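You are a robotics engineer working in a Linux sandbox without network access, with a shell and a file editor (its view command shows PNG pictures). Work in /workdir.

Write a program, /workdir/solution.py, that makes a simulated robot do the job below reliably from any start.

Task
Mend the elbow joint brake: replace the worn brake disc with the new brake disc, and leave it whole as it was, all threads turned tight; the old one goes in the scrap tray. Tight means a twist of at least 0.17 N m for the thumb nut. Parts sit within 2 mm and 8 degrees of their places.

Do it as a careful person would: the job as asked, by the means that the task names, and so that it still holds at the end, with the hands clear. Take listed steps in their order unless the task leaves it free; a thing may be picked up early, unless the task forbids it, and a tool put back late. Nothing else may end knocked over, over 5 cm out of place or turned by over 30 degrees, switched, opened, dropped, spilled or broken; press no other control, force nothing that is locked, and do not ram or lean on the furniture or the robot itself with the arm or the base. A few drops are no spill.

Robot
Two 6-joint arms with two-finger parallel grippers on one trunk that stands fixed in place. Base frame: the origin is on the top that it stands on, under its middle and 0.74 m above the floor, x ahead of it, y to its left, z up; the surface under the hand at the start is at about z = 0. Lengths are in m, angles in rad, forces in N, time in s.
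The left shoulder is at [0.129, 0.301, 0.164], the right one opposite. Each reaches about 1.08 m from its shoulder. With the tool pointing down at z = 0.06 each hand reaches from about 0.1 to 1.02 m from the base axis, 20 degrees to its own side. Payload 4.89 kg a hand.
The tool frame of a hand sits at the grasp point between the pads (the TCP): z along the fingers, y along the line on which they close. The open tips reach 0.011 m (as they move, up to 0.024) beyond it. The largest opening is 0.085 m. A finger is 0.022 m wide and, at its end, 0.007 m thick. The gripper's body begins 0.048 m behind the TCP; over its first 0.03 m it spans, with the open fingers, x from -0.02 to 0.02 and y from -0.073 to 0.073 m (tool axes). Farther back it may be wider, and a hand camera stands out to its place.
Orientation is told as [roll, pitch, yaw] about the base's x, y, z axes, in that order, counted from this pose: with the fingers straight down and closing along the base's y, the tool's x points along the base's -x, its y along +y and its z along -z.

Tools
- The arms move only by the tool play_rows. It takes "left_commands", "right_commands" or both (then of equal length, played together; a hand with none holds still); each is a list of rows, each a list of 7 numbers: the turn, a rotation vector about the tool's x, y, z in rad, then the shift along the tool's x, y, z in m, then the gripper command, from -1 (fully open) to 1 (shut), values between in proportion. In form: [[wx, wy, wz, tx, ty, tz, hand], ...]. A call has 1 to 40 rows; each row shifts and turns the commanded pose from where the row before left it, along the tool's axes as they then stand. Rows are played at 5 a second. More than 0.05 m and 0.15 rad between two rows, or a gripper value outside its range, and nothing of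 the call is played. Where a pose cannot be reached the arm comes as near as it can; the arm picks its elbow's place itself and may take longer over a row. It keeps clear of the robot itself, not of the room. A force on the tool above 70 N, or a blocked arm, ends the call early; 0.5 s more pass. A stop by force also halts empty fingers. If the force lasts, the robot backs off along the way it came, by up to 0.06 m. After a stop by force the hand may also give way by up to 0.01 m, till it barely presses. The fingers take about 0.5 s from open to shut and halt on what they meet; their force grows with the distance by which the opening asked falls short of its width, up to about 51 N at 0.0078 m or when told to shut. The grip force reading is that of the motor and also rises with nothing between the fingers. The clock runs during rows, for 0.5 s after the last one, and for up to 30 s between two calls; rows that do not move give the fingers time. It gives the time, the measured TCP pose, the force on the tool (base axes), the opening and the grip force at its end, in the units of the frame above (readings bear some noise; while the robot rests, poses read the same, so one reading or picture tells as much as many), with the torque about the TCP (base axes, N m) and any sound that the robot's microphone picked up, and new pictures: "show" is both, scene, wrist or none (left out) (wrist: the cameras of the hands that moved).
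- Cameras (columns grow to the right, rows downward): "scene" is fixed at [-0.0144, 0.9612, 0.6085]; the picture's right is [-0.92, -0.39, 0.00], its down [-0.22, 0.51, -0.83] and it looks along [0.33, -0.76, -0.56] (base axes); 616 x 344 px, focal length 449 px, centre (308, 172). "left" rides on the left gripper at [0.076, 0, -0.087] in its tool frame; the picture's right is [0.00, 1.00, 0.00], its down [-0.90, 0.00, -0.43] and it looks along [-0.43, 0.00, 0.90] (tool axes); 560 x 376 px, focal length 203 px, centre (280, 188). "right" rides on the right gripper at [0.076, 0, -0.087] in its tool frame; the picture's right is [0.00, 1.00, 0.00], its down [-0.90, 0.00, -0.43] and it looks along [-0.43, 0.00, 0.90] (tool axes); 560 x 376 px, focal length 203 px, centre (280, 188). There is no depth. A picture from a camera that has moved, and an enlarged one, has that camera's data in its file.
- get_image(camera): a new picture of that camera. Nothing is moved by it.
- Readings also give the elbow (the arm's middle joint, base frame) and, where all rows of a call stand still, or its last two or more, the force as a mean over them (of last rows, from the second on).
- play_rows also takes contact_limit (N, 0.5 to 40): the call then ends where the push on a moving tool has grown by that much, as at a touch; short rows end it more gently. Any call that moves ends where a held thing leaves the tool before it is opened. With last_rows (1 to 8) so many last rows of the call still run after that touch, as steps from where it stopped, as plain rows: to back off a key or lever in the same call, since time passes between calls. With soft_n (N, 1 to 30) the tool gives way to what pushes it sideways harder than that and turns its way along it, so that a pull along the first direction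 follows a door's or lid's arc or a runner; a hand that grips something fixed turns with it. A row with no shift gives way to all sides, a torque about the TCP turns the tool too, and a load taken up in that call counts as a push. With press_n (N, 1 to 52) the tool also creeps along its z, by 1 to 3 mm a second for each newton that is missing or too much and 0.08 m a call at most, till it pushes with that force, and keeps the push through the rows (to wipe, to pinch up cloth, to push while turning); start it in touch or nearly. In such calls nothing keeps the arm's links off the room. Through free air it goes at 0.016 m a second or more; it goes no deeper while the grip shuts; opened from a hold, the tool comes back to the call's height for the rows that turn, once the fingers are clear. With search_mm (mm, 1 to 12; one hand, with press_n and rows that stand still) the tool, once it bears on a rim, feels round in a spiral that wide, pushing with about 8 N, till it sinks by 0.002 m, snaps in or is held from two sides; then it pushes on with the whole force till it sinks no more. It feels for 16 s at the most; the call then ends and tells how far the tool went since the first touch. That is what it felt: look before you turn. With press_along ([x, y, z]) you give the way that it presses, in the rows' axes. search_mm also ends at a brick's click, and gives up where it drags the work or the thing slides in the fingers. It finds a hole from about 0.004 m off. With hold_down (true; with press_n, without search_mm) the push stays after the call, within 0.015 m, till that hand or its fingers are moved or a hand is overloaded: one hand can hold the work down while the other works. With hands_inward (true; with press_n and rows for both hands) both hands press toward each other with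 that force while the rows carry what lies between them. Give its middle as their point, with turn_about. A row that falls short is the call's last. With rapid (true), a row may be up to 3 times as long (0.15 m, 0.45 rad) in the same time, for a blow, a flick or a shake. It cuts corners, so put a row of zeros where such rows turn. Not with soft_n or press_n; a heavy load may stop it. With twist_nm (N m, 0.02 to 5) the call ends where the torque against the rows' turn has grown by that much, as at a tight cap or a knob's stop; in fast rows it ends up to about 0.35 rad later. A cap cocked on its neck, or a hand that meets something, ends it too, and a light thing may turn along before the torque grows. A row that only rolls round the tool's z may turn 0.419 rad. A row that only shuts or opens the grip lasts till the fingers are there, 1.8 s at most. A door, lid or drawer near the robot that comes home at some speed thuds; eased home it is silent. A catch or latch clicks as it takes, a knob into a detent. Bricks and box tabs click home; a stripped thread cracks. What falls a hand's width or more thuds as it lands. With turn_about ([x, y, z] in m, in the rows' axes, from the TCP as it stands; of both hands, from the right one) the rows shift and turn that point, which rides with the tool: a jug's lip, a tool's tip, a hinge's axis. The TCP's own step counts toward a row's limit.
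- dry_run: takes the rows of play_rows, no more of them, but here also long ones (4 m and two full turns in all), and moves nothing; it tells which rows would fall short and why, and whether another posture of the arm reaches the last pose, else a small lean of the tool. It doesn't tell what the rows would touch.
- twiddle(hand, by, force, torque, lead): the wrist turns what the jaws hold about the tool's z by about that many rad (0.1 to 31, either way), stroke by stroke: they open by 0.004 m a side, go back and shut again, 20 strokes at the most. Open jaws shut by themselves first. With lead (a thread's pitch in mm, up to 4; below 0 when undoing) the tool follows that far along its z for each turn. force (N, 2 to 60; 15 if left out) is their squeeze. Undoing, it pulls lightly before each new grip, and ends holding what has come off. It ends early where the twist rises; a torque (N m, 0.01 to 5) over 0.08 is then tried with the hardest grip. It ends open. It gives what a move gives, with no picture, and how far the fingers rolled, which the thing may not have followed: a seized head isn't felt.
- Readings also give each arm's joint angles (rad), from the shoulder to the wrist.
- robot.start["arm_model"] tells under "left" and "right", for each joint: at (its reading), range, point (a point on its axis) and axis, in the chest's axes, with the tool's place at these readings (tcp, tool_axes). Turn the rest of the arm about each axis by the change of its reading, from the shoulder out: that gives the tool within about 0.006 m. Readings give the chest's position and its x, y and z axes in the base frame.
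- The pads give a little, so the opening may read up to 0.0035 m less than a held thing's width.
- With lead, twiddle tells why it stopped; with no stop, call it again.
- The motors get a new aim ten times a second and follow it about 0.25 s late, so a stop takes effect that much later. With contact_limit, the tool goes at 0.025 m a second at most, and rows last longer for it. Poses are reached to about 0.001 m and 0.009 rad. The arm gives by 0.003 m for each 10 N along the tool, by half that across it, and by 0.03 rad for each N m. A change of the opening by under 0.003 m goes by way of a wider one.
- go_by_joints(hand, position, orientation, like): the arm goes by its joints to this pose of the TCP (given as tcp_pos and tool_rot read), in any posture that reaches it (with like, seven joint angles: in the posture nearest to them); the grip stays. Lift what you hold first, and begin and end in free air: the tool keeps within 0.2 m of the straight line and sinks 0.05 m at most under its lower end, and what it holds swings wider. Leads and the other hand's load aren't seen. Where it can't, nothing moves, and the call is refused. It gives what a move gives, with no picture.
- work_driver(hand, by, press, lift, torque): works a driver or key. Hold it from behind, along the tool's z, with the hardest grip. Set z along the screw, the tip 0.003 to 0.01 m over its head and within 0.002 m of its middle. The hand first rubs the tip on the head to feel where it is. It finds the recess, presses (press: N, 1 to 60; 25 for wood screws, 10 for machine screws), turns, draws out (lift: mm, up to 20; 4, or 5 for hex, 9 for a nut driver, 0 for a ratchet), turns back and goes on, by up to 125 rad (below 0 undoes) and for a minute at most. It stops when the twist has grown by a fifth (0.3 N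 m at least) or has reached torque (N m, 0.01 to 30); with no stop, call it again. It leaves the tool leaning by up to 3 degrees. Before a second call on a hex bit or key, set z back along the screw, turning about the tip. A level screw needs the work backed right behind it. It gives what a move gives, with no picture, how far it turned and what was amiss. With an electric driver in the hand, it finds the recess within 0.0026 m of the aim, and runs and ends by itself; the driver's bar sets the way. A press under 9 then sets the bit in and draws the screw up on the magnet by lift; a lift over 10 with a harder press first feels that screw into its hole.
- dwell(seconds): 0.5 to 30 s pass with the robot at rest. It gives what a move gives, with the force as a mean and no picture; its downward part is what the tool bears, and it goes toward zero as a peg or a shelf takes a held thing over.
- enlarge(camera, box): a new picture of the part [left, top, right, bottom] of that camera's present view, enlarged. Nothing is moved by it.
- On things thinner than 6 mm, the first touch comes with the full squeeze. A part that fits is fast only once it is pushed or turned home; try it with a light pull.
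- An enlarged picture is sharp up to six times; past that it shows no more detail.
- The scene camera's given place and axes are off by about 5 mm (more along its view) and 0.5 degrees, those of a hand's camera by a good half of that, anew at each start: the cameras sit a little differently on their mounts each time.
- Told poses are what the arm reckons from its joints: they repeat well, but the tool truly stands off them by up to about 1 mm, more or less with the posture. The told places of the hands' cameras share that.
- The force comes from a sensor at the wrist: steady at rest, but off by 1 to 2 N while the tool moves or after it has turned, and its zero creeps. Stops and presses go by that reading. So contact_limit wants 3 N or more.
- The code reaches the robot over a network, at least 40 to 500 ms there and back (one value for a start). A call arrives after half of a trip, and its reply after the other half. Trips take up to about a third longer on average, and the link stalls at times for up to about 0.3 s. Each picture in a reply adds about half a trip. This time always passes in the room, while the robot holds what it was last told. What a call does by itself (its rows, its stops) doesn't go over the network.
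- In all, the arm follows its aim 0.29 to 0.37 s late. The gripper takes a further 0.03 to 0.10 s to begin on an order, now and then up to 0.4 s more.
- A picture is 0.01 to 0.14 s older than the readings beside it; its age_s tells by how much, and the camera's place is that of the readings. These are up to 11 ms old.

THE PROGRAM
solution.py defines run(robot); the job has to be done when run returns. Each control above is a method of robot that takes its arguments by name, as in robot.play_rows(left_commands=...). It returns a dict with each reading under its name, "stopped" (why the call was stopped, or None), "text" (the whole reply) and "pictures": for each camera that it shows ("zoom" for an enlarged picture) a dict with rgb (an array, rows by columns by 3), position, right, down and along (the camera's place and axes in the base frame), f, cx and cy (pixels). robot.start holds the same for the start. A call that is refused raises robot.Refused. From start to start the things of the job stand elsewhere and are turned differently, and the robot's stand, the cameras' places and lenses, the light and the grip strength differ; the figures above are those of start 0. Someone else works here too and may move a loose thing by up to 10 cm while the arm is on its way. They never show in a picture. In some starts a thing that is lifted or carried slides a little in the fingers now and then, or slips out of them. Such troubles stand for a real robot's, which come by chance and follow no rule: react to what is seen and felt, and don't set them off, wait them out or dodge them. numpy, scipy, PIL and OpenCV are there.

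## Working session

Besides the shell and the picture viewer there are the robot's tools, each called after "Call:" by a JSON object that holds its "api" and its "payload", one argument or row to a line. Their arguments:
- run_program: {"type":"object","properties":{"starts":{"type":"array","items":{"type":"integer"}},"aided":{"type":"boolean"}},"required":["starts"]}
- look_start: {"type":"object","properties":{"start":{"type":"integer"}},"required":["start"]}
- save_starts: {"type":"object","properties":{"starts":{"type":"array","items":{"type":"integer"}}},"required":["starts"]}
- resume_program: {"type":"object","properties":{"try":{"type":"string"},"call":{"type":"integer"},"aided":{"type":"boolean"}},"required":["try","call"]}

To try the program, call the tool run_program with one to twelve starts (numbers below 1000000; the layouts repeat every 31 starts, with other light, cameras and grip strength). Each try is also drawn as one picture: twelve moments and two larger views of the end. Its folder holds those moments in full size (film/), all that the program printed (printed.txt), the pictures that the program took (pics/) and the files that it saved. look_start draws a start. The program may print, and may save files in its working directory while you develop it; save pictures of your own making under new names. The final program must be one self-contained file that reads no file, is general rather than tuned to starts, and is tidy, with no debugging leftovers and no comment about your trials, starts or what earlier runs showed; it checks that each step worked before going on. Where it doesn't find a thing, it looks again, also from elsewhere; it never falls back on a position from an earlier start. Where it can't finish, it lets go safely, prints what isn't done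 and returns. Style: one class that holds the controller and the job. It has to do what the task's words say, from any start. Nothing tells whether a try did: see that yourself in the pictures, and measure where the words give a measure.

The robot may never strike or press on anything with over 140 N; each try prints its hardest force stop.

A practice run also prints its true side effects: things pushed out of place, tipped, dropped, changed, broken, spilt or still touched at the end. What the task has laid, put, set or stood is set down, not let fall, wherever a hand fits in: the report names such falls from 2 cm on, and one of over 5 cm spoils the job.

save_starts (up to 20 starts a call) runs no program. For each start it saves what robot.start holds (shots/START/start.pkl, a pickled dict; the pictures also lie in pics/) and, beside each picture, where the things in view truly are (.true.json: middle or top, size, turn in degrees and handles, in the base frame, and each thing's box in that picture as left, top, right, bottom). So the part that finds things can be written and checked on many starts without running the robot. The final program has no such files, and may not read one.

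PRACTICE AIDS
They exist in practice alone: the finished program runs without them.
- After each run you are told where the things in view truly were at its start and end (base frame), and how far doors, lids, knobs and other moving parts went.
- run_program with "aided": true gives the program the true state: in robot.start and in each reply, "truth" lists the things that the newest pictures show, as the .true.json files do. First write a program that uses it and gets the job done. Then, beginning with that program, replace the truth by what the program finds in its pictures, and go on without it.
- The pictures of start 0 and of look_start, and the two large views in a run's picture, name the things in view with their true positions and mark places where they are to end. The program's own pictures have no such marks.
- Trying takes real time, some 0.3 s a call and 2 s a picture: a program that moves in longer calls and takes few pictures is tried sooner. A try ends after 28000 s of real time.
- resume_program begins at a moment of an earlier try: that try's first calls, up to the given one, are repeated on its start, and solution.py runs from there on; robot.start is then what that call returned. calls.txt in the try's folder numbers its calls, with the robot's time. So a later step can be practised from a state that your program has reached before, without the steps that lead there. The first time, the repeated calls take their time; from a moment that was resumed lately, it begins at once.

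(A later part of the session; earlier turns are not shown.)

```bash
cd /workdir && wc -l src/main.py && sed -n 1,420p src/main.py
```

```text
1337 src/main.py
"""Mend the elbow joint brake: swap the worn disc for the new one and close the joint again.

A pose is six numbers in the base frame: x, y, z, the lean as a rotation vector about x and y,
and the yaw. A part's pose is that of the middle of its foot. A hand's pose is that of its TCP,
without lean when the fingers point straight down; they close along its y, and its camera is on
its -x side. The right hand looks and works; the left one carries what is beyond its reach.
Lengths are in m, angles in rad.
"""
from itertools import product
from types import SimpleNamespace

import cv2
import numpy as np
from scipy.optimize import least_squares
from scipy.spatial.transform import Rotation


class BrakeRepair:
    """The controller of the two arms, their eyes, and the steps of the job."""

    class Mishap(Exception):
        """A step went wrong; it may be tried again."""

    X, Y, Z, LEAN_X, LEAN_Y, YAW = np.eye(6)
    TOOL_SIGNS = np.array([-1.0, 1.0, -1.0])    # hand axes to tool axes
    CAMERA_PLACE = np.array([-0.076, 0, 0.087])  # in hand axes
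    ROUND, SQUARE = 2, np.inf                   # shapes, as the norm that gives the radius
    HAND_SPHERES = ((0, 0.053, 0.035, 0.022), (0, -0.053, 0.035, 0.022), (-0.072, 0, 0.1, 0.026),
                    (0, 0, 0.1, 0.055), (0, 0, 0.19, 0.055))    # behind the fingers: middle, radius
    ARM_LENGTH = 0.817                          # upper arm and forearm
    WRIST_OFFSET = 0.133                        # of the tool from the plane of its arm
    ROLL_RANGE = 2.9                            # of the wrist, to either side
    LEAN_RANGE = (-0.85, 1.18)                  # near the bench: camera down, camera up
    REACH = (0.21, 0.87)                        # from an arm's base, with the tool upright
    WIDE_OPEN = 0.085
    APPROACH = 0.035                            # the last of the way to a part, along the fingers
    FINGER_EDGE = 0.011                         # beside the TCP
    BRAKE_HEIGHT = 0.098                        # of the joint without its cover
    STUD_RADIUS = 0.036                         # from the joint's axis
    THREAD_PITCH, THREAD_LENGTH = 0.001, 0.006
    TIGHT = 0.17                                # N m
    FROM_EDGE = 0.2                             # parts are best set down so far in on the bench
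    CELL, LAYER, TALLEST = 0.005, 0.02, 0.3     # of the map of the bench
    BENCH = (np.arange(-0.05, 0.75, CELL), np.arange(-0.3, 0.8, CELL))
    VIEWPOINTS = np.array([(0.30, 0.02, 0.32, 0, 0, 1.57), (0.38, 0.18, 0.30, 0, 0, 3.14),
                           (0.27, 0.31, 0.27, 0, 0, 1.57), (0.17, 0.25, 0.32, 0, 0, 0.0),
                           (0.20, 0.30, 0.28, 0, 0, -1.2)])
    MORE_VIEWPOINTS = np.array([(0.42, 0.10, 0.36, 0, 0, 0.6), (0.24, 0.12, 0.36, 0, 0, 2.8),
                                (0.36, 0.26, 0.30, 0, 0, 2.2)])

    def __init__(self, robot):
        self.robot = robot
        self.readings = dict(robot.start)
        self.arms = {}
        for self.hand in ('right', 'left'):
            self.arms[self.hand] = self.describe_arm()
        self.camera_error = np.zeros(6)
        self.mat_colour = None
        self.held = None
        self.map = None
        self.joint = None
        self.mishap_poses = []
        self.describe_parts()

    # ---------------------------------------------------------------- what things look like

    def describe_arm(self):
        """Where the present arm stands, and how its camera sits on the hand."""
        start = self.robot.start
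        picture, tool = start['pictures'][self.hand], self.told_tool()
        return SimpleNamespace(
            base=np.add(start['chest position'], start['arm_model'][self.hand]['point'][0]),
            side=1 if self.hand == 'left' else -1, aim=tool, opening=self.WIDE_OPEN,
            picture=picture, offsets=[self.tool_in(picture) - tool],
            camera={axis: self.frame(tool).inv().apply(picture[axis])
                    for axis in ('right', 'down', 'along')})

    def describe_parts(self):
        """Sizes, looks and grips of the parts.

        solids: tubes as shape, shift to both sides along x, inner and outer radius, bottom, top.
        looks: for each way of lying, rings of colour as tone, inner and outer radius, height.
        edges: those seen from above. rims: the round edges, from whichever side.
        pinches: lines on which the pads can hold, as middle, length, the part's width there, and
        the opening for it; the fingers close along the middle's y, and the line runs along its z.
        grip: the TCP's height when the part is held upright. topples_from: the tilt beyond which it
        is better laid on its side than let go.
        """
        def part(name, solids=(), pinches=((0,) * 4,), **features):
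            hull = [self.circle(outer, height, 16, x)[0] for _, shift, _, outer, *heights in solids
                    for height in heights for x in {shift, -shift}]
            return SimpleNamespace(**{
                'name': name, 'pose': None, 'mounted': True, 'lost': False, 'fell': False, 'period': 0,
                'topples_from': np.pi,
                'solids': solids, 'hull': np.reshape(hull, (-1, 3)),
                'pinches': pinches, 'width': pinches[0][2], 'opening': pinches[0][3], **features})

        def rims(*circles):
            return np.hstack([self.circle(radius, height, 32) for radius, height in circles])

        def nut(name, side):
            return part(name, side=side, seat=0.0823, height=0.0145, radius=0.0115, grip=0.027,
                        pinches=((0.009 * self.Z, 0.011, 0.0228, 0.038),
                                 (0.007 * self.Z + np.pi / 2 * self.LEAN_X, 0.01, 0.015, 0.028)),
                        solids=((self.ROUND, 0, 0, 0.0109, 0.0037, 0.0145),
                                (self.ROUND, 0, 0, 0.0066, 0, 0.0145)),
                        looks=[(('brass', 0.004, 0.010, 0.0145), ('not brass', 0.018, 0.024, 0.007))],
                        edges=np.hstack([self.circle(0.011, 0.0145, 48),
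                                         self.circle(0.00413, 0.0145, 24)]),
                        rims=rims((0.0111, 0.0145), (0.011, 0.0037), (0.0066, 0), (0.004, 0.0148),
                                  (0.0033, 0)))

        def disc(name, tone, mounted):
            return part(name, mounted=mounted, seat=0.0497, height=0.016, radius=0.028, grip=0.034,
                        period=np.pi / 3,
                        pinches=((0.0116 * self.Z, 0.009, 0.0281, 0.046),
                                 (0.0036 * self.Z, 0.007, 0.056, 0.072)),
                        solids=((self.ROUND, 0, 0, 0.0279, 0, 0.0072), (self.ROUND, 0, 0, 0.0138, 0, 0.016)),
                        looks=[((tone, 0.017, 0.026, 0.007), ('not warm', 0, 0.012, 0.016),
                                (f'not {tone}', 0.032, 0.040, 0.004))],
                        edges=np.hstack([self.circle(0.0279, 0.0072, 48),
                                         self.circle(0.0138, 0.016, 24),
                                         self.hexagon(0.01845, 0.016), self.hexagon(0.0164, 0.015)]),
                        rims=rims((0.0279, 0.0072), (0.0279, 0), (0.0138, 0.016), (0.0137, 0)))

        self.cover = part('cover', seat=0.044, height=0.078, radius=0.0525, grip=0.087, topples_from=0.6,
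                          pinches=((0.075 * self.Z, 0.004, 0.0355, 0.06),
                                   (0.051 * self.Y + 0.01 * self.Z, 0.016, 0.0045, 0.024)),
                          solids=((self.ROUND, 0, 0.0493, 0.052, 0, 0.0596),
                                  (self.ROUND, 0, 0, 0.0514, 0.0566, 0.0596),
                                  (self.ROUND, 0, 0, 0.015, 0.0566, 0.0766),
                                  (self.ROUND, 0, 0, 0.0177, 0.072, 0.0766)),
                          looks=[(('grey', 0, 0.046, 0.06), ('mat', 0.058, 0.068, 0.06)),
                                 (('not mat', 0, 0.046, 0.055), ('not warm', 0, 0.046, 0.055),
                                  ('mat', 0.075, 0.09, 0.055))],
                          edges=np.hstack([self.circle(0.0514, 0.0596, 96),
                                           self.circle(0.018, 0.0766, 24)]),
                          rims=rims((0.0517, 0.0596), (0.0524, 0), (0.018, 0.0766), (0.0493, 0),
                                    (0.0492, 0.0566), (0.018, 0.072)))
        coil = np.hstack([self.circle(0.02505, 0.0238, 48), self.circle(0.01786, 0.0238, 36)])
        ears = np.hstack([self.circle(0.0038, 0.0232, 16, self.STUD_RADIUS),
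                          self.line((0.032, 0.009), (0.042, 0.009), 0.0232),
                          self.line((0.032, -0.009), (0.042, -0.009), 0.0232),
                          self.line((0.046, -0.005), (0.046, 0.005), 0.0232)])
        self.magnet = part('magnet', seat=0.0582, height=0.024, radius=0.047, grip=0.027, period=np.pi,
                           pinches=((0.012 * self.Z, 0.018, 0.0576, 0.078),),
                           solids=((self.ROUND, 0, 0.015, 0.029, 0, 0.0238),
                                   (self.SQUARE, 0.037, 0, 0.009, 0.016, 0.0232)),
                           looks=[(('warm', 0.019, 0.0235, 0.024), ('not warm', 0, 0.013, 0.024),
                                   ('not warm', 0.030, 0.036, 0.024)),
                                  (('black', 0, 0.018, 0.024), ('not black', 0.05, 0.06, 0.024))],
                           edges=np.hstack([coil, ears, ears * (-1, -1, 1)]),
                           rims=rims((0.02505, 0.0238), (0.01786, 0.0238), (0.029, 0.0234),
                                     (0.029, 0.0005), (0.015, 0.0005)))
        self.nuts = (nut('first thumb nut', 1), nut('second thumb nut', -1))
        self.worn_disc = disc('worn disc', 'dull', True)
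        self.new_disc = disc('new disc', 'warm', False)
        rim = np.hstack([self.line((-0.045, 0.05), (0.045, 0.05), 0.022, 16),
                         self.line((0.055, -0.04), (0.055, 0.04), 0.022, 16)])
        self.tray = part('scrap tray', mounted=False, height=0.022, floor=0.004, radius=0.07, period=np.pi,
                         solids=((self.SQUARE, 0.005, 0.044, 0.05, 0, 0.022),
                                 (self.SQUARE, 0.005, 0, 0.05, 0, 0.004)),
                         looks=[(('red', 0, 0.05, 0.012), ('not warm', 0.08, 0.09, 0.012))],
                         edges=np.hstack([rim, rim * (-1, -1, 1)]))
        self.housing = part('housing', seat=0, solids=(
            (self.SQUARE, 0, 0, 0.065, 0, 0.006), (self.ROUND, 0, 0, 0.0525, 0, 0.0497),
            (self.ROUND, 0, 0, 0.009, 0, 0.0645), (self.ROUND, self.STUD_RADIUS, 0, 0.004, 0, 0.091)))
        self.shaft = part('shaft', radius=0.02, height=0.065, period=np.pi / 3,
                          edges=np.hstack([self.hexagon(0.013, 0.0645), self.hexagon(0.016, 0.0626)]))
        on_stud = self.nuts[0].edges + (self.STUD_RADIUS, 0, self.nuts[0].seat)
        self.brake = part('brake', radius=0.055, height=0.09, period=np.pi,
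                          edges=np.hstack([coil + (0, 0, self.magnet.seat), on_stud,
                                           on_stud * (-1, -1, 1)]))
        self.parts = (self.cover, *self.nuts, self.magnet, self.worn_disc, self.new_disc)

    @staticmethod
    def circle(radius, height, count, x=0.0):
        """Edges are points, each paired with one a little farther along."""
        angles = np.linspace(0, 2 * np.pi, count, endpoint=False) + [[0], [0.01]]
        return np.stack([x + radius * np.cos(angles), radius * np.sin(angles),
                         np.full_like(angles, height)], axis=-1)

    @staticmethod
    def line(start, end, height, count=6):
        points = np.linspace((*start, height), (*end, height), count)
        return np.stack([points, points + 0.01 * (points[1] - points[0])])

    @classmethod
    def hexagon(cls, across_flats, height):
        flat = cls.line((across_flats / 2, -0.22 * across_flats),
                        (across_flats / 2, 0.22 * across_flats), height)
        return np.hstack([flat @ Rotation.from_euler('z', k * np.pi / 3).as_matrix()
                          for k in range(6)])

    # ---------------------------------------------------------------- geometry

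    @staticmethod
    def wrap(angle, period=2 * np.pi):
        return (angle + period / 2) % period - period / 2

    @staticmethod
    def grid(*axes):
        """Every combination of the axes' values, as one column for each axis."""
        return [values.reshape(-1, 1) for values in np.meshgrid(*axes)]

    @staticmethod
    def frame(pose):
        return (Rotation.from_rotvec(pose[..., 3:] * (1, 1, 0))
                * Rotation.from_rotvec(pose[..., 3:] * (0, 0, 1)))

    @staticmethod
    def pose_of(position, frame):
        _, _, z, w = np.moveaxis(frame.as_quat(), -1, 0)
        yaw = np.multiply.outer(2 * np.arctan2(z * np.copysign(1, w), abs(w)), (0, 0, 1))
        lean = (frame * Rotation.from_rotvec(-yaw)).as_rotvec() * (1, 1, 0)
        return np.concatenate(np.broadcast_arrays(position, lean + yaw), axis=-1)

    def compose(self, outer, *inners):
        for inner in inners:
            frame = self.frame(outer)
            outer = self.pose_of(outer[..., :3] + frame.apply(inner[..., :3]), frame * self.frame(inner))
        return outer

    def invert(self, pose):
        frame = self.frame(pose).inv()
        return self.pose_of(-frame.apply(pose[..., :3]), frame)

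    def placed(self, points, poses):
        """The points of a thing at each of the poses."""
        return (np.einsum('nij,...mj->...nmi', self.frame(poses).as_matrix(), points)
                + poses[:, None, :3])

    def eyes(self, poses):
        """The camera's place at each of the hand poses."""
        return self.placed(self.CAMERA_PLACE[None], poses)[:, 0]

    def at_height(self, pose, height):
        return pose * (1 - self.Z) + height * self.Z

    def standing(self, pose, height):
        return self.at_height(pose * (self.X + self.Y + self.YAW), height)

    @staticmethod
    def apart(one, other):
        return np.linalg.norm(one[..., :2] - other[..., :2], axis=-1)

    @staticmethod
    def tilt(pose):
        return np.linalg.norm(pose[..., 3:5], axis=-1)

    def heights(self, points, pose):
        """The heights of the points of a thing at a pose."""
        return self.placed(points, pose[None])[0, :, 2]

    def outside(self, part, pose, points):
        """How far the points lie outside a part at a pose; below zero within it."""
        points = (points - pose[:3]) @ self.frame(pose).as_matrix()
        distances = []
        for shape, shift, inner, outer, bottom, top in part.solids:
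            radius = np.linalg.norm(abs(points[..., :2]) - (shift, 0), shape, axis=-1)
            beside = np.maximum(radius - outer, inner - radius if inner else -1)
            above = np.maximum(points[..., 2] - top, bottom - points[..., 2])
            distances.append(np.where(np.minimum(beside, above) > 0, np.hypot(beside, above),
                                      np.maximum(beside, above)))
        return np.min(distances, axis=0)

    def polar(self, pose):
        """Distance and bearing from the arm's base, and the yaw at mid-range of the wrist."""
        x, y = np.moveaxis(pose[..., :2] - self.arm.base[:2], -1, 0)
        distance, bearing = np.hypot(x, y), np.arctan2(y, x)
        offset = np.arcsin(np.minimum(self.WRIST_OFFSET / np.maximum(distance, 1e-6), 1))
        return distance, bearing, bearing + self.arm.side * offset

    def roll(self, pose):
        return self.wrap(pose[..., 5] - self.polar(pose)[2])

    def rolled(self, pose, roll, height):
        """The upright hand pose over a place, with the wrist so far from mid-range."""
        return np.array([*pose[:2], height, 0, 0, self.polar(pose)[2] + roll])

    def around_base(self, distance, bearing, height):
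        place = self.arm.base[:2] + distance * np.array([np.cos(bearing), np.sin(bearing)])
        return self.rolled(place, 0, height)

    def in_reach(self, pose, hand, margin=0.0):
        distance = self.apart(pose, self.arms[hand].base)
        return (self.REACH[0] + margin <= distance) & (distance <= self.REACH[1] - margin)

    def finger_tip(self, opening):
        """How far the fingers reach beyond the TCP."""
        return 0.0237 - 0.013 * (opening / self.WIDE_OPEN) ** 2.7

    def spheres(self, poses, part):
        """Middles and radii of spheres that fill the hand at each pose, open and shut for a part."""
        openings = (part.width, part.opening) if part else (self.WIDE_OPEN,)
        x, side, opening, up = self.grid((-0.0075, 0, 0.0075), (-1, 1), openings, (0.0035, 0.011, 0.022))
        fingers = np.hstack([x, side * (opening / 2 + 0.0035), up - self.finger_tip(openings[0]),
                             np.full_like(x, 0.0035)])
        spheres = np.vstack([fingers, self.HAND_SPHERES])
        return self.placed(spheres[:, :3], poses), spheres[:, 3]

    def arm_points(self, poses):
        """At each hand pose: the wrist's three joints and two points of the forearm; the stretch."""
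        up = self.frame(poses).apply((0, 0, 1))
        last = poses[:, :3] + 0.242 * up
        across = self.frame(np.outer(self.polar(last)[2], self.YAW)).apply((0, 1, 0))
        back = np.cross(up, across)
        middle = last + 0.1 * back / np.linalg.norm(back, axis=1, keepdims=True)
        first = middle + self.arm.side * self.WRIST_OFFSET * across
        stretch = np.linalg.norm(self.arm.base - first, axis=1, keepdims=True) / self.ARM_LENGTH
        bend = Rotation.from_rotvec(np.arccos(np.minimum(stretch, 1)) * across)
        step = bend.apply(self.arm.base - first) / stretch / 8
        return np.stack([last, middle, first, first + step, first + 2 * step], axis=1), stretch[:, 0]

    # ---------------------------------------------------------------- controller

    @property
    def arm(self):
        return self.arms[self.hand]

    def reading(self, name):
        return np.array(self.readings[f'{self.hand}_{name}'])

    def told_tool(self):
        return self.pose_of(self.reading('tcp_pos'),
                            Rotation.from_euler('xyz', self.reading('tool_rot')))

    def tool_in(self, picture):
        """The hand's pose as the place of its camera tells it."""
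        tool = self.told_tool()
        return np.r_[picture['position'] - self.frame(tool).apply(self.CAMERA_PLACE), tool[3:]]

    def tool(self):
        """The hand's pose, set right by its mean offset from where the pictures have it."""
        return self.told_tool() + np.mean(self.arm.offsets, axis=0)

    def call(self, control, **arguments):
        reply = getattr(self.robot, control)(**arguments)
        self.readings.update(reply)
        return reply

    def commands(self, steps):
        """Rows for steps, each a pose as seen from the one before."""
        steps = np.array(steps)
        rows = np.c_[self.frame(steps).as_rotvec() * self.TOOL_SIGNS, steps[:, :3] * self.TOOL_SIGNS,
                     np.full(len(steps), 1 - 2 * self.arm.opening / self.WIDE_OPEN)]
        return {f'{self.hand}_commands': rows.tolist()}

    def play(self, steps, **options):
        """Make the steps; tell whether the touch given in the options ended them."""
        for first in range(0, len(steps), 40):
            batch = steps[first:first + 40]
            reply = self.call('play_rows', **self.commands(batch), **options)
            stop = reply['stopped'] or ('out of reach' if 'out of reach' in reply['text'] else '')
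            self.arm.aim = self.tool() if stop else self.compose(self.arm.aim, *batch)
            if self.held and ('left the tool' in stop or self.reading('grip_width') < 0.6 * self.held.width):
                part, self.held = self.held, None
                part.pose = self.compose(self.tool(), part.in_hand)
                part.mounted, part.fell = False, True
                raise self.Mishap(f'the {part.name} slipped out of the fingers')
            if stop and 'contact_limit' in options:
                return True
            if stop:
                raise self.Mishap(f'the {self.hand} arm fell short of its pose: {stop}')
        return False

    def arc(self, start, goal, count):
        """Evenly spaced poses from the start to the goal, in an arc round the arm's base."""
        poses = np.linspace(*[(*self.polar(pose)[:2], *pose[2:5], self.roll(pose)) for pose in (start, goal)],
                            count + 1)
        poses[:, :2] = self.arm.base[:2] + poses[:, :1] * np.c_[np.cos(poses[:, 1]), np.sin(poses[:, 1])]
        poses[:, 5] += self.polar(poses)[2]
        return poses

    def path(self, waypoints, pace=0.045, turn=0.145):
        """Steps through the waypoints, none longer than the pace."""
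        path = []
        for start, goal in zip([self.arm.aim, *waypoints], waypoints):
            for count in range(1, 200):
                poses = self.arc(start, goal, count)
                steps = self.compose(self.invert(poses[:-1]), poses[1:])
                if (self.frame(steps).magnitude().max() <= turn
                        and np.linalg.norm(steps[:, :3], axis=1).max() <= pace):
                    break
            path += list(steps)
        return path

    def safe_height(self):
        """The least height at which the hand and its load pass over everything on the bench."""
        tops = [self.heights(part.hull, part.pose).max() for part in self.parts
                if part.pose is not None and part is not self.held]
        hanging = self.held.grip + 0.007 if self.held else self.finger_tip(0) + 0.012
        return max(self.BRAKE_HEIGHT, *tops, 0) + hanging

    def route(self, goal):
        """Waypoints from here to over the goal; a part that is being righted is kept low."""
        safe = self.safe_height()
        low = max(self.arm.aim[2], goal[2]) if self.held and self.held.lost else safe
        routes = [[self.at_height(pose, max(pose[2], height)) for pose in (self.arm.aim, goal)]
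                  for height in (*np.arange(low, safe, 0.015), *safe + np.arange(4) * 0.06)]
        return next((route for route in routes if self.is_clear(self.arc(*route, 30))), routes[-4])

    def travel(self, goal, opening=None):
        """Go to the goal over the things on the bench, feeling the way down among them."""
        up, over = self.route(goal)
        pace = 0.025 if self.held else 0.045
        if up[2] > self.arm.aim[2]:
            self.play(self.path([up], pace))
        self.play(self.path([over], pace))
        if opening and opening != self.arm.opening:
            self.set_fingers(opening)
        if goal[2] < over[2] and self.feel_way(goal, 8):
            raise self.Mishap(f'the {self.hand} hand met something on its way down')

    def feel_way(self, goal, force):
        """Go slowly to the goal; tell whether a touch of this force came first."""
        return self.play(self.path([goal], 0.004), contact_limit=force)

    def can_reach(self, goal, *onward):
        """Whether the arm can travel to the goal, and go on from there to further poses."""
```

```bash
cd /workdir && sed -n 420,900p src/main.py
```

```text
        """Whether the arm can travel to the goal, and go on from there to further poses."""
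        steps = self.path([*self.route(goal), goal, *onward], 0.06, 0.3)
        return 'fall short' not in self.robot.dry_run(**self.commands(steps[:40]))['text']

    def settle(self, goal):
        """Go to a goal close by, and make up for a pose that reads off."""
        for _ in range(3):
            self.play(self.path([goal], 0.01))
            error = self.compose(self.invert(self.arm.aim), self.tool())
            if np.hypot(*error[:2]) < 0.0008 and abs(error[2]) < 0.0012 and abs(error[3:]).max() < 0.011:
                return
            self.arm.aim = self.compose(self.arm.aim, 0.6 * error)

    def rise(self, distance, pace=0.015):
        self.play(self.path([self.arm.aim + distance * self.Z], pace))

    def back_off(self, distance):
        self.play(self.path([self.compose(self.arm.aim, distance * self.Z)], 0.015))

    def twist(self, angle, rise=0.0):
        """Roll the tool anticlockwise as seen from above, rising evenly as it goes."""
        count = int(np.ceil(abs(angle) / 0.41))
        self.play([(angle * self.YAW + rise * self.Z) / count] * count)

    def set_fingers(self, opening):
        self.arm.opening = min(opening, self.WIDE_OPEN)
        self.play([np.zeros(6)])

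    def use(self, hand):
        """Let this hand work; the other arm makes room first."""
        if hand == self.hand:
            return
        self.withdraw()
        self.hand = hand
        if hand == 'left':
            self.play(self.path([self.rest_pose()]))

    def rest_pose(self):
        """A pose high over the bench, in the midst of the arm's reach."""
        return self.around_base(*((0.48, 0.8, 0.35) if self.hand == 'right' else (0.28, 0.3, 0.38)))

    def withdraw(self):
        """Take the working hand up and away from the work."""
        if self.hand == 'right':
            self.travel(self.rest_pose())
        else:
            distance, bearing, _ = self.polar(self.arm.aim)
            self.travel(self.around_base(max(distance, 0.28), bearing, 0.4))
            self.play(self.path([self.around_base(0.45, 2.55, 0.4)]))

    def free_hand(self):
        """Open empty fingers a little, and ease an arm away from a limit that it has come to."""
        if not self.held:
            self.set_fingers(self.reading('grip_width') + 0.012)
        for _ in range(4):
            if not self.can_reach(self.rest_pose()):
                self.feel_way(self.arc(self.arm.aim, self.rest_pose(), 16)[1], 5)

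    # ---------------------------------------------------------------- pictures

    def picture(self, pose=None, part=None, margin=0.008):
        """A picture of the hand's camera: all it sees, or enlarged round a part at a pose."""
        if part is None:
            picture = dict(self.call('get_image', camera=self.hand)['pictures'][self.hand])
        else:
            reply = self.call('enlarge', camera=self.hand, box=self.box(pose, part, margin))
            picture = dict(reply['pictures']['zoom'])
        self.arm.offsets.append(self.tool_in(picture) - self.told_tool())
        logs = np.log(cv2.GaussianBlur(picture['rgb'].astype(np.float32), (0, 0), 0.7) + 8)
        if part is None:
            green = (2 * logs[..., 1] - logs[..., 0] - logs[..., 2] > 0.16) & (logs[..., 1] > 4)
            if green.mean() > 0.05 or self.mat_colour is None:
                self.mat_colour = np.median(logs[green] if green.any() else logs[0], axis=0)
        logs -= self.mat_colour
        red, blue = logs[..., 0] - logs[..., 1], logs[..., 2] - logs[..., 1]
        light, warmth = logs.mean(axis=-1), red - blue
        mat = (red + blue < 0.12) & (abs(warmth) < 0.15) & (light > -0.6)
        dull = ~mat & (abs(warmth) < 0.25) & (light < 0)
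        tones = {'mat': mat, 'warm': warmth > 0.22, 'dull': dull, 'black': dull & (light < -0.5),
                 'grey': ~mat & (abs(warmth) < 0.12) & (red < 0.25) & (light > -0.25),
                 'brass': (warmth > 0.18) & (red < 0.2 + 0.26 * warmth),
                 'red': (red > 0.28) & (blue > -0.13)}
        picture['tones'] = {**tones, **{f'not {name}': ~tone for name, tone in tones.items()}}
        picture['colour'], picture['slopes'] = np.dstack([1.5 * red, 1.5 * blue, light]), {}
        return picture

    def box(self, pose, part, margin):
        """The part of the camera's view that holds a part at this pose."""
        tool = self.tool()
        view = {**self.arm.picture, 'position': self.eyes(tool[None])[0],
                **{name: self.frame(tool).apply(axis) for name, axis in self.arm.camera.items()}}
        pixels = self.project(view, self.circle(part.radius + margin, part.height, 16)[0] + pose[:3])
        size = np.array(view['rgb'].shape[1::-1])
        half = np.clip((np.ptp(pixels, axis=0) / size).max(), 1 / 6, 1) * size / 2
        middle = np.clip((pixels.min(axis=0) + pixels.max(axis=0)) / 2, half, size - half)
        return [int(round(value)) for value in (*(middle - half), *(middle + half))]

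    def project(self, picture, points, error=None):
        """Pixels of points in the base frame, allowing for the camera's error on its mount."""
        error = self.camera_error if error is None else error
        axes = np.array([picture['right'], picture['down'], picture['along']]).T
        seen = ((points - picture['position']) @ axes - error[:3]) \
            @ Rotation.from_rotvec(error[3:]).as_matrix()
        return (picture['f'] * seen[..., :2] / np.maximum(seen[..., 2:], 1e-3)
                + (picture['cx'] - 0.5, picture['cy'] - 0.5))

    @staticmethod
    def sample(image, pixels, border=cv2.BORDER_CONSTANT):
        return cv2.remap(np.asarray(image, np.float32), np.clip(pixels, -9, 9999).astype(np.float32),
                         None, cv2.INTER_LINEAR, borderMode=border)

    def outline(self, picture, edges, poses, error=None):
        """Pixels of the edges at each of the poses, and the directions across them."""
        pixels, ahead = self.project(picture, self.placed(edges, poses), error)
        along = ahead - pixels
        along /= np.linalg.norm(along, axis=-1, keepdims=True) + 1e-12
        return pixels, along[..., ::-1] * (-1, 1)

    def snap(self, picture, edges, pose, reach):
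        """The sharpest change of colour within so many pixels across each edge point."""
        (pixels,), (across,) = self.outline(picture, edges, pose[None])
        steps = np.arange(-reach - 1, reach + 1.1, 0.5)
        line = pixels[:, None] + steps[:, None] * across[:, None]
        along = across[:, None, ::-1] * (-1, 1)
        profile = np.mean([self.sample(picture['colour'], line + k * along, cv2.BORDER_REPLICATE)
                           for k in range(-2, 3)], axis=0)
        change = np.linalg.norm(profile[:, 2:] - profile[:, :-2], axis=-1)
        peak = np.clip(change.argmax(axis=1), 1, change.shape[1] - 2)
        before, top, after = (change[np.arange(len(peak)), peak + k] for k in (-1, 0, 1))
        offset = steps[peak + 1] + np.clip((after - before) / (4 * (2 * top - before - after) + 1e-9),
                                           -0.5, 0.5)
        size = np.array(picture['rgb'].shape[1::-1])
        inside = ((pixels > 3) & (pixels < size - 4)).all(axis=1)
        found = inside & (top >= np.maximum(before, after)) & (top > 0.012)
        return SimpleNamespace(picture=picture, edges=edges, pixels=pixels + offset[:, None] * across,
                               across=across, found=found, close=found & (abs(offset) < 1.3))

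    def misfit(self, snaps, pose, error=None):
        """How far the edges at this pose lie from where they were snapped to, in pixels."""
        return np.concatenate([
            ((self.outline(seen.picture, seen.edges, pose[None], error)[0][0] - seen.pixels)
             * seen.across).sum(axis=1)[seen.found] for seen in snaps])

    def sweep(self, sights, guess, freedoms):
        """Try a grid of poses on the sights, each a picture with the edges that it shows.

        A freedom is the largest change of the pose one way, and the steps to try on each side.
        Gives the best contrast along the edges, its amounts of each way, and the grid's stride.
        """
        ways = np.array([way for way, _ in freedoms])
        grid = np.hstack(self.grid(*(np.arange(-steps, steps + 1) / max(steps, 1) for _, steps in freedoms)))
        contrasts = []
        for picture, edges in sights:
            distance = np.linalg.norm(guess[:3] + (0, 0, edges[..., 2].mean()) - picture['position'])
            stride = round(picture['f'] / distance
                           * max(np.linalg.norm(way[:3]) / steps for way, steps in freedoms if steps))
            if stride not in picture['slopes']:
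                smooth = cv2.GaussianBlur(picture['colour'], (0, 0), max(0.4 * stride, 0.6))
                picture['slopes'][stride] = np.gradient(smooth, axis=(1, 0))
            pixels, across = self.outline(picture, edges, guess + grid @ ways)
            change = sum(self.sample(slope, pixels) * across[..., k, None]
                         for k, slope in enumerate(picture['slopes'][stride]))
            contrasts.append(np.sqrt(np.linalg.norm(change, axis=-1)))
        contrast = np.hstack(contrasts).mean(axis=1)
        return contrast.max(), grid[contrast.argmax()], stride

    def fit(self, sights, guess, freedoms):
        """The pose at which the edges match the sights best, and the share of them that do."""
        ways = np.array([way for way, _ in freedoms])
        _, amounts, stride = self.sweep(sights, guess, freedoms)
        for reach in (max(stride, 3), max(stride / 2, 3), 3, 2):
            snaps = [self.snap(*sight, guess + amounts @ ways, reach) for sight in sights]
            amounts = least_squares(lambda trial: np.r_[self.misfit(snaps, guess + trial @ ways), trial],
                                    amounts, loss='cauchy', f_scale=reach / 4).x
        pose = guess + amounts @ ways
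        return pose, np.concatenate([self.snap(*sight, pose, 4).close for sight in sights]).mean()

    def fit_upright(self, picture, part, guess, span=0.005):
        """Fit a part that stands at a known height within the span of the guess."""
        freedoms = [(span * self.X, 6), (span * self.Y, 6)]
        if part.period:
            freedoms.append((part.period / 2 * self.YAW, round(part.period / 0.14)))
        return self.fit([(picture, part.edges)], guess, freedoms)

    def contours(self, picture, part, pose):
        """The rims of a part at this pose, and the straight edges that its round sides show."""
        x, y, _ = self.frame(pose).inv().apply(picture['position'] - pose[:3])
        edges = [part.rims]
        for (shape, _, _, radius, bottom, top), side in product(part.solids, (-1, 1)):
            if shape == self.ROUND and np.hypot(x, y) > 2 * radius:
                angle = np.arctan2(y, x) + side * np.arccos(radius / np.hypot(x, y))
                heights = np.arange(bottom, top, part.radius / 12)[1:] + [[0], [1e-5]]
                edges.append(np.dstack(np.broadcast_arrays(radius * np.cos(angle), radius * np.sin(angle), heights)))
        return self.in_sight(picture, part, np.hstack(edges), pose)

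    def in_sight(self, picture, part, edges, pose):
        """Those edges of a part at this pose that its own body does not hide."""
        points = self.placed(edges[0], pose[None])[0]
        rays = picture['position'] - points
        rays *= part.radius / np.linalg.norm(rays, axis=1, keepdims=True)
        on_rays = points + np.linspace(0.04, 2, 64)[:, None, None] * rays
        return edges[:, self.outside(part, pose, on_rays).min(axis=0) > -0.0004]

    def fit_any_way(self, pictures, part, place):
        """The pose of a part that may lie any way up near a place, and how well the pictures match."""
        def sights(middle, attitude):
            pose = self.compose(middle, attitude)
            return [(picture, self.placed(self.contours(picture, part, pose), attitude[None])[:, 0])
                    for picture in pictures]

        def rough(tilt, heading):
            lean = tilt * (np.cos(heading) * self.LEAN_X + np.sin(heading) * self.LEAN_Y)
            attitude = self.compose(lean, -part.height / 2 * self.Z)
            height = max(place[2] + part.height / 2, -self.heights(part.rims[0], attitude).min())
            middle = self.at_height(place, height)
            contrast, amounts, _ = self.sweep(sights(middle, attitude), middle, coarse)
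            return contrast, middle + amounts @ shifts, attitude

        def refined(middle, attitude):
            middle, share = self.fit(sights(middle, attitude), middle, fine)
            contrast = self.sweep(sights(middle, attitude), middle, [(shifts[0] / 14, 1)])[0]
            pose = self.compose(middle, attitude)
            return pose, contrast * self.has_room(part, pose), share

        shifts = (0.003 + 0.45 * part.radius) * np.array([self.X, self.Y, 0.85 * self.Z])
        coarse = list(zip(shifts, (5, 5, 4)))
        fine = [*((way / 6, 2) for way in shifts), (0.12 * self.LEAN_X, 1), (0.12 * self.LEAN_Y, 1)]
        fits = []
        for tilt in np.linspace(0, np.pi, 13):
            headings = np.linspace(0, 2 * np.pi, max(round(24 * np.sin(tilt)), 1), endpoint=False)
            contrasts, *trials = map(np.array, zip(*(rough(tilt, heading) for heading in headings)))
            best = contrasts.argmax()
            other = np.argmax(contrasts * (np.cos(headings - headings[best]) < 0.1))
            fits += [refined(trials[0][k], trials[1][k]) for k in {best, other}]
        pose, contrast, share = max(fits, key=lambda fit: fit[1])
        if part.period:
            spins = pose + np.outer(np.arange(0, part.period, 0.05), self.YAW)
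            pose = max(spins, key=lambda spin: self.sweep(
                [(picture, self.in_sight(picture, part, part.edges, spin)) for picture in pictures],
                spin, [(0.001 * self.Z, 1)])[0])
        return pose, share * contrast

    def candidates(self, part, pictures, middle, span, floors):
        """Places near the middle where the part's colour rings show, each with how well they do."""
        if not pictures:
            return []
        step = 0.002
        axis = np.arange(-span, span, step)
        x, y = np.meshgrid(middle[0] + axis, middle[1] + axis)

        def match(picture, floor, tone, inner, outer, height):
            offsets = step * np.arange(-round(outer / step), round(outer / step) + 1)
            radii = np.hypot(*np.meshgrid(offsets, offsets))
            ring = np.float32((radii >= inner) & (radii <= outer))
            pixels = self.project(picture, np.dstack([x, y, np.full_like(x, floor + height)]))
            return cv2.filter2D(self.sample(picture['tones'][tone], pixels), -1, ring / ring.sum(),
                                borderType=cv2.BORDER_CONSTANT)

        scores = np.array([[np.mean([np.prod([match(picture, floor, *ring) for ring in look], axis=0)
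                                     for picture in pictures], axis=0) for floor in floors]
                           for look in (part.looks if part.lost else part.looks[:1])]).max(axis=0)
        scores = np.array([cv2.GaussianBlur(score, (0, 0), 0.05 * part.radius / step) for score in scores])
        if self.map is not None:
            points = np.dstack([x, y, np.full_like(x, 0.05)])
            scores *= (self.gap_on_map(points) > 0) / (1 + (self.apart(points, middle) / span) ** 2)
            if part.lost and not any(floors):
                points[..., 2] = max(part.height / 2, self.LAYER)
                scores *= np.where(self.gap(points, 0, part) > 0.4 * part.height, 1, 0.35)
        places = []
        while len(places) < 4 and scores.max() > 0.1:
            level, *cell = np.unravel_index(scores.argmax(), scores.shape)
            place = np.array([x[tuple(cell)], y[tuple(cell)], floors[level], 0, 0, 0])
            places.append((place, scores.max()))
            scores[:, np.hypot(x - place[0], y - place[1]) < 1.5 * part.radius] = 0
        return places

    def calibrate(self, part, pictures, guess):
        """Find a fixed part's pose and the camera's error together, from several sides."""
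        poses = [self.fit_upright(picture, part, guess, 0.008)[0] for picture in pictures]
        free = self.X + self.Y + self.YAW * bool(part.period)
        yaws = poses[0][5] + self.wrap(np.array(poses)[:, 5] - poses[0][5], part.period or 1)
        pose = np.median(poses, axis=0) * (1 - self.YAW) + np.median(yaws) * self.YAW
        poses = [own * (1 - self.YAW) + pose * self.YAW for own in poses]
        error_before = self.camera_error
        for reach, softness in ((7, 3), (4, 1.5), (4, 1), (4, 0.7)):
            snaps = [self.snap(picture, part.edges, own, reach) for picture, own in zip(pictures, poses)]
            result = least_squares(
                lambda trial: np.r_[self.misfit(snaps, pose + trial[6:] * free, trial[:6]), trial[6:],
                                    np.tile(trial[:6] / np.repeat((0.003, 0.008), 3), 9)],
                np.r_[self.camera_error, np.zeros(6)], loss='cauchy', f_scale=softness, x_scale=0.001).x
            self.camera_error, pose = result[:6], pose + result[6:] * free
            poses = [pose] * len(pictures)
        if np.mean([seen.close for seen in snaps]) < 0.35:
            self.camera_error = error_before
            raise self.Mishap(f'the pictures of the {part.name} do not agree')
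        return pose

    # ---------------------------------------------------------------- the bench

    def look_from(self, viewpoints, *close_up):
        """Pictures from those of the viewpoints that the arm can reach."""
        pictures = []
        for viewpoint in viewpoints:
            if self.can_reach(viewpoint):
                self.travel(viewpoint, self.WIDE_OPEN)
                pictures.append(self.picture(*close_up))
        return pictures

    def views_of(self, pose):
        """Up to three viewpoints, well apart, from which the camera has a close look at a place."""
        ahead, aside, up, roll = self.grid((0, 0.06, 0.12), np.arange(-4, 5) * 0.06, (0, 0.09),
                                           np.arange(-5, 6) * 0.525)
        over = self.rolled(pose, 0, max(0.17, self.safe_height()))
        views = self.compose(over + roll * self.YAW, ahead * self.X + aside * self.Y + up * self.Z)
        eyes, other_base = self.eyes(views), self.arms['left'].base
        usable = (self.in_reach(views, 'right', 0.5 * (views[:, 2] - 0.14))
                  & (abs(self.roll(views)) < self.ROLL_RANGE) & (self.room(views).min(axis=0) > 0.01)
                  & (np.minimum(self.apart(views, other_base), self.apart(eyes, other_base)) > 0.18))
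        chosen = []
        for k in np.argsort((ahead + abs(aside) + up + 0.002 * abs(roll))[:, 0]):
            if len(chosen) < 3 and usable[k]:
                reachable = self.can_reach(views[k])
                usable &= np.linalg.norm(eyes - eyes[k], axis=1) > (0.1 if reachable else 0.04)
                chosen += [views[k]] * reachable
        return chosen

    def survey(self):
        """Find the joint, the new disc and the tray, and map what stands on the bench."""
        self.use('right')
        pictures, wanted = [], (self.cover, self.new_disc, self.tray)
        for viewpoints in (self.VIEWPOINTS, self.MORE_VIEWPOINTS):
            pictures += self.look_from(viewpoints)
            for part in wanted:
                part.pose = self.pick_out(part, pictures)
            if all(part.pose is not None for part in wanted):
                return self.draw_map(pictures)
        raise self.Mishap('not found: ' + ', '.join(part.name for part in wanted if part.pose is None))

    def pick_out(self, part, pictures):
        """The candidate whose edges match best over all the pictures."""
        best, best_share = None, 0.4
        for place, _ in self.candidates(part, pictures, self.VIEWPOINTS.mean(axis=0), 0.55,
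                                        [part.seat if part.mounted else 0]):
            fits = sorted((self.fit_upright(picture, part, place, 0.008) for picture in pictures),
                          key=lambda fit: -fit[1])
            share = np.mean([share for _, share in fits[:3]])
            if share > best_share:
                best, best_share = fits[0][0], share
        return best

    def draw_map(self, pictures):
        """For each layer, the distance from every cell to the nearest unknown thing that high.

        Space is empty wherever a picture shows the mat through it.
        """
        cells = np.dstack(np.meshgrid(*self.BENCH, indexing='ij'))
        seen = np.ones(cells.shape[:2], bool)
        for part, margin in ((self.new_disc, 0.015), (self.tray, 0.015), (self.cover, 0.05)):
            seen &= self.apart(cells, part.pose) > part.radius + margin
        bases = np.min([self.apart(cells, arm.base) for arm in self.arms.values()], axis=0) < 0.09
        mats = [cv2.erode(np.uint8(picture['tones']['mat']), np.ones((3, 3))) for picture in pictures]
        layers = []
        for height in np.arange(0, self.TALLEST, self.LAYER):
            points = np.dstack([cells, np.full(seen.shape, height)])
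            for picture, mat in zip(pictures, mats):
                seen &= self.sample(mat, self.project(picture, points)) < 0.9
            solid = cv2.morphologyEx(np.uint8(seen | bases), cv2.MORPH_OPEN, np.ones((3, 3)))
            solid[[0, -1]] = solid[:, [0, -1]] = 1
            layers.append(self.CELL * cv2.distanceTransform(1 - solid, cv2.DIST_L2, 5))
        self.map = np.array([*layers, np.ones(seen.shape)])

    def gap_on_map(self, points):
        """Level distance from the points to the fixed things that reach up to them."""
        layer = np.clip(points[..., 2] / self.LAYER, 0, len(self.map) - 1).astype(int)
        cells = [np.clip(np.round((points[..., k] - axis[0]) / self.CELL), 0, len(axis) - 1).astype(int)
                 for k, axis in enumerate(self.BENCH)]
        return self.map[layer, cells[0], cells[1]]

    def gap(self, points, radii, part):
        """How far spheres round the points keep from everything on the bench but this part."""
        gaps = [self.outside(other, other.pose, points) for other in (*self.parts, self.tray, self.housing)
                if other is not part and other.pose is not None]
        return np.min([self.gap_on_map(points - np.multiply.outer(radii, (0, 0, 0.5))), *gaps], axis=0) - radii

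    def room(self, poses, part=None):
        """The least gaps at each pose: one row for the hand, one for the wrist and forearm."""
        arm = self.arm_points(poses)[0]
        return np.array([self.gap(*self.spheres(poses, part), part).min(axis=1),
                         np.minimum(self.gap(arm, 0.06, None), arm[..., 2] - 0.06).min(axis=1)])

    def is_clear(self, poses):
        """Whether the hand and its load keep off the bench and the things on it at all the poses."""
        if self.map is None:
            return True
        points, radii = self.spheres(poses, self.held)
        gaps = [self.room(poses, self.held), points[..., 2] - radii]
        if self.held:
            load = self.placed(self.held.hull, self.compose(poses, self.held.in_hand))
            gaps += [self.gap(load, 0, self.held), load[..., 2]]
        return min(gap.min() for gap in gaps) > 0.006

    def choose(self, poses, part, cost=0.0):
        """The hand pose with enough room and the least cost that the arm can reach, if any."""
        def like(pose):
            turns = (self.frame(pose).inv() * self.frame(poses)).magnitude()
            return (self.apart(poses, pose) < 0.04) & (turns < 0.35)

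        if not len(poses):
            return None
        overs = self.compose(poses, self.APPROACH * self.Z)
        roll, room = abs(self.roll(poses)), np.minimum(self.room(poses, part), self.room(overs, part))
        crowding = (5 * np.maximum(0.025 - room, 0) + 200 * np.maximum(0.0035 - room, 0)).sum(axis=0)
        cost = cost + 0.01 * roll + crowding + 0.3 * sum(like(failed) for failed in self.mishap_poses)
        usable = ((roll < self.ROLL_RANGE) & (self.arm_points(overs)[1] < 0.995)
                  & ((room.min(axis=0) > -0.004) | (not part.lost)))
        for _ in range(24):
            if usable.any():
                best = np.where(usable, cost, np.inf).argmin()
                if all(self.can_reach(way[best], poses[best] - 0.012 * self.Z) for way in (overs, poses)):
                    return poses[best]
                usable &= ~like(poses[best])
        return None

    def is_other(self, place, part):
        """Whether a part that could be taken for this one is known to stand at the place."""
        return part is not self.tray and any(
            self.apart(place, other.pose) < 0.01 and abs(place[2] - other.pose[2]) < 0.02
            for other in self.parts if other is not part and (other in self.nuts or not other.mounted))

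    def find(self, part):
        """Look for a loose part: first standing near its last place, then lying anywhere."""
        self.use('right')
        part.lost = part.lost or not self.find_standing(part, self.views_of(part.pose), 0.18)
        if part.lost and not (self.find_standing(part, [*self.VIEWPOINTS, *self.MORE_VIEWPOINTS], 0.5)
                              if part is self.tray else self.find_lying(part)):
            raise self.Mishap(f'the {part.name} is not to be seen')
        part.lost = part.mounted or self.tilt(part.pose) > 0

    def find_standing(self, part, viewpoints, span):
        for viewpoint in viewpoints:
            pictures = self.look_from([viewpoint])
            places = self.candidates(part, pictures, part.pose, span, [part.pose[2]])
            for place, _ in places[:3]:
                if not self.is_other(place, part):
                    pose, share = self.fit_upright(self.picture(place, part), part,
                                                   place + part.pose[5] * self.YAW)
                    if share > 0.5:
                        part.pose = pose
                        return True
        return False

    def find_lying(self, part):
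        """Look closely at the likeliest places; the longer the search, the less of a match will do."""
        tried, pose, match = [], None, 0
        for viewpoints, enough in ((self.views_of(part.pose), 0.1), (self.VIEWPOINTS, 0.07),
                                   (self.MORE_VIEWPOINTS, 0.035)):
            pictures = self.look_from(viewpoints)
            places = (self.candidates(part, pictures, part.pose, 0.5, [0])
                      + self.candidates(part, pictures, self.joint, 0.09, np.arange(2, 10) / 100))
            for place, _ in sorted(places, key=lambda entry: -entry[1])[:4]:
                if match < 0.14 and not (self.is_other(place, part)
                                         or any(self.apart(place, old) < 0.006 for old in tried)):
                    tried.append(place)
                    pose, match = max((pose, match), self.examine(part, place), key=lambda f: f[1])
            if match > enough:
                lowest = self.heights(part.hull, pose).min()
                stands = self.tilt(pose) < 0.08 and lowest < 0.002
                part.pose = self.standing(pose, 0) if stands else pose - min(lowest, 0) * self.Z
                return True
        return False

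    def examine(self, part, place):
        """The pose and match of a part at a place where it may lie, from close-ups."""
        close_ups = self.look_from(self.views_of(place), place, part, 0.025)
        floors = np.arange(max(place[2] - 0.03, -0.004), place[2] + 0.03, 0.003)
        closer = self.candidates(part, close_ups, place, part.radius + 0.04, floors)
        return self.fit_any_way(close_ups, part, closer[0][0]) if closer else (place, 0)

    def has_room(self, part, pose):
        """Whether a part could be at this pose, neither in the bench nor in something else."""
        middle = np.array([0, 0, part.height / 2])
```

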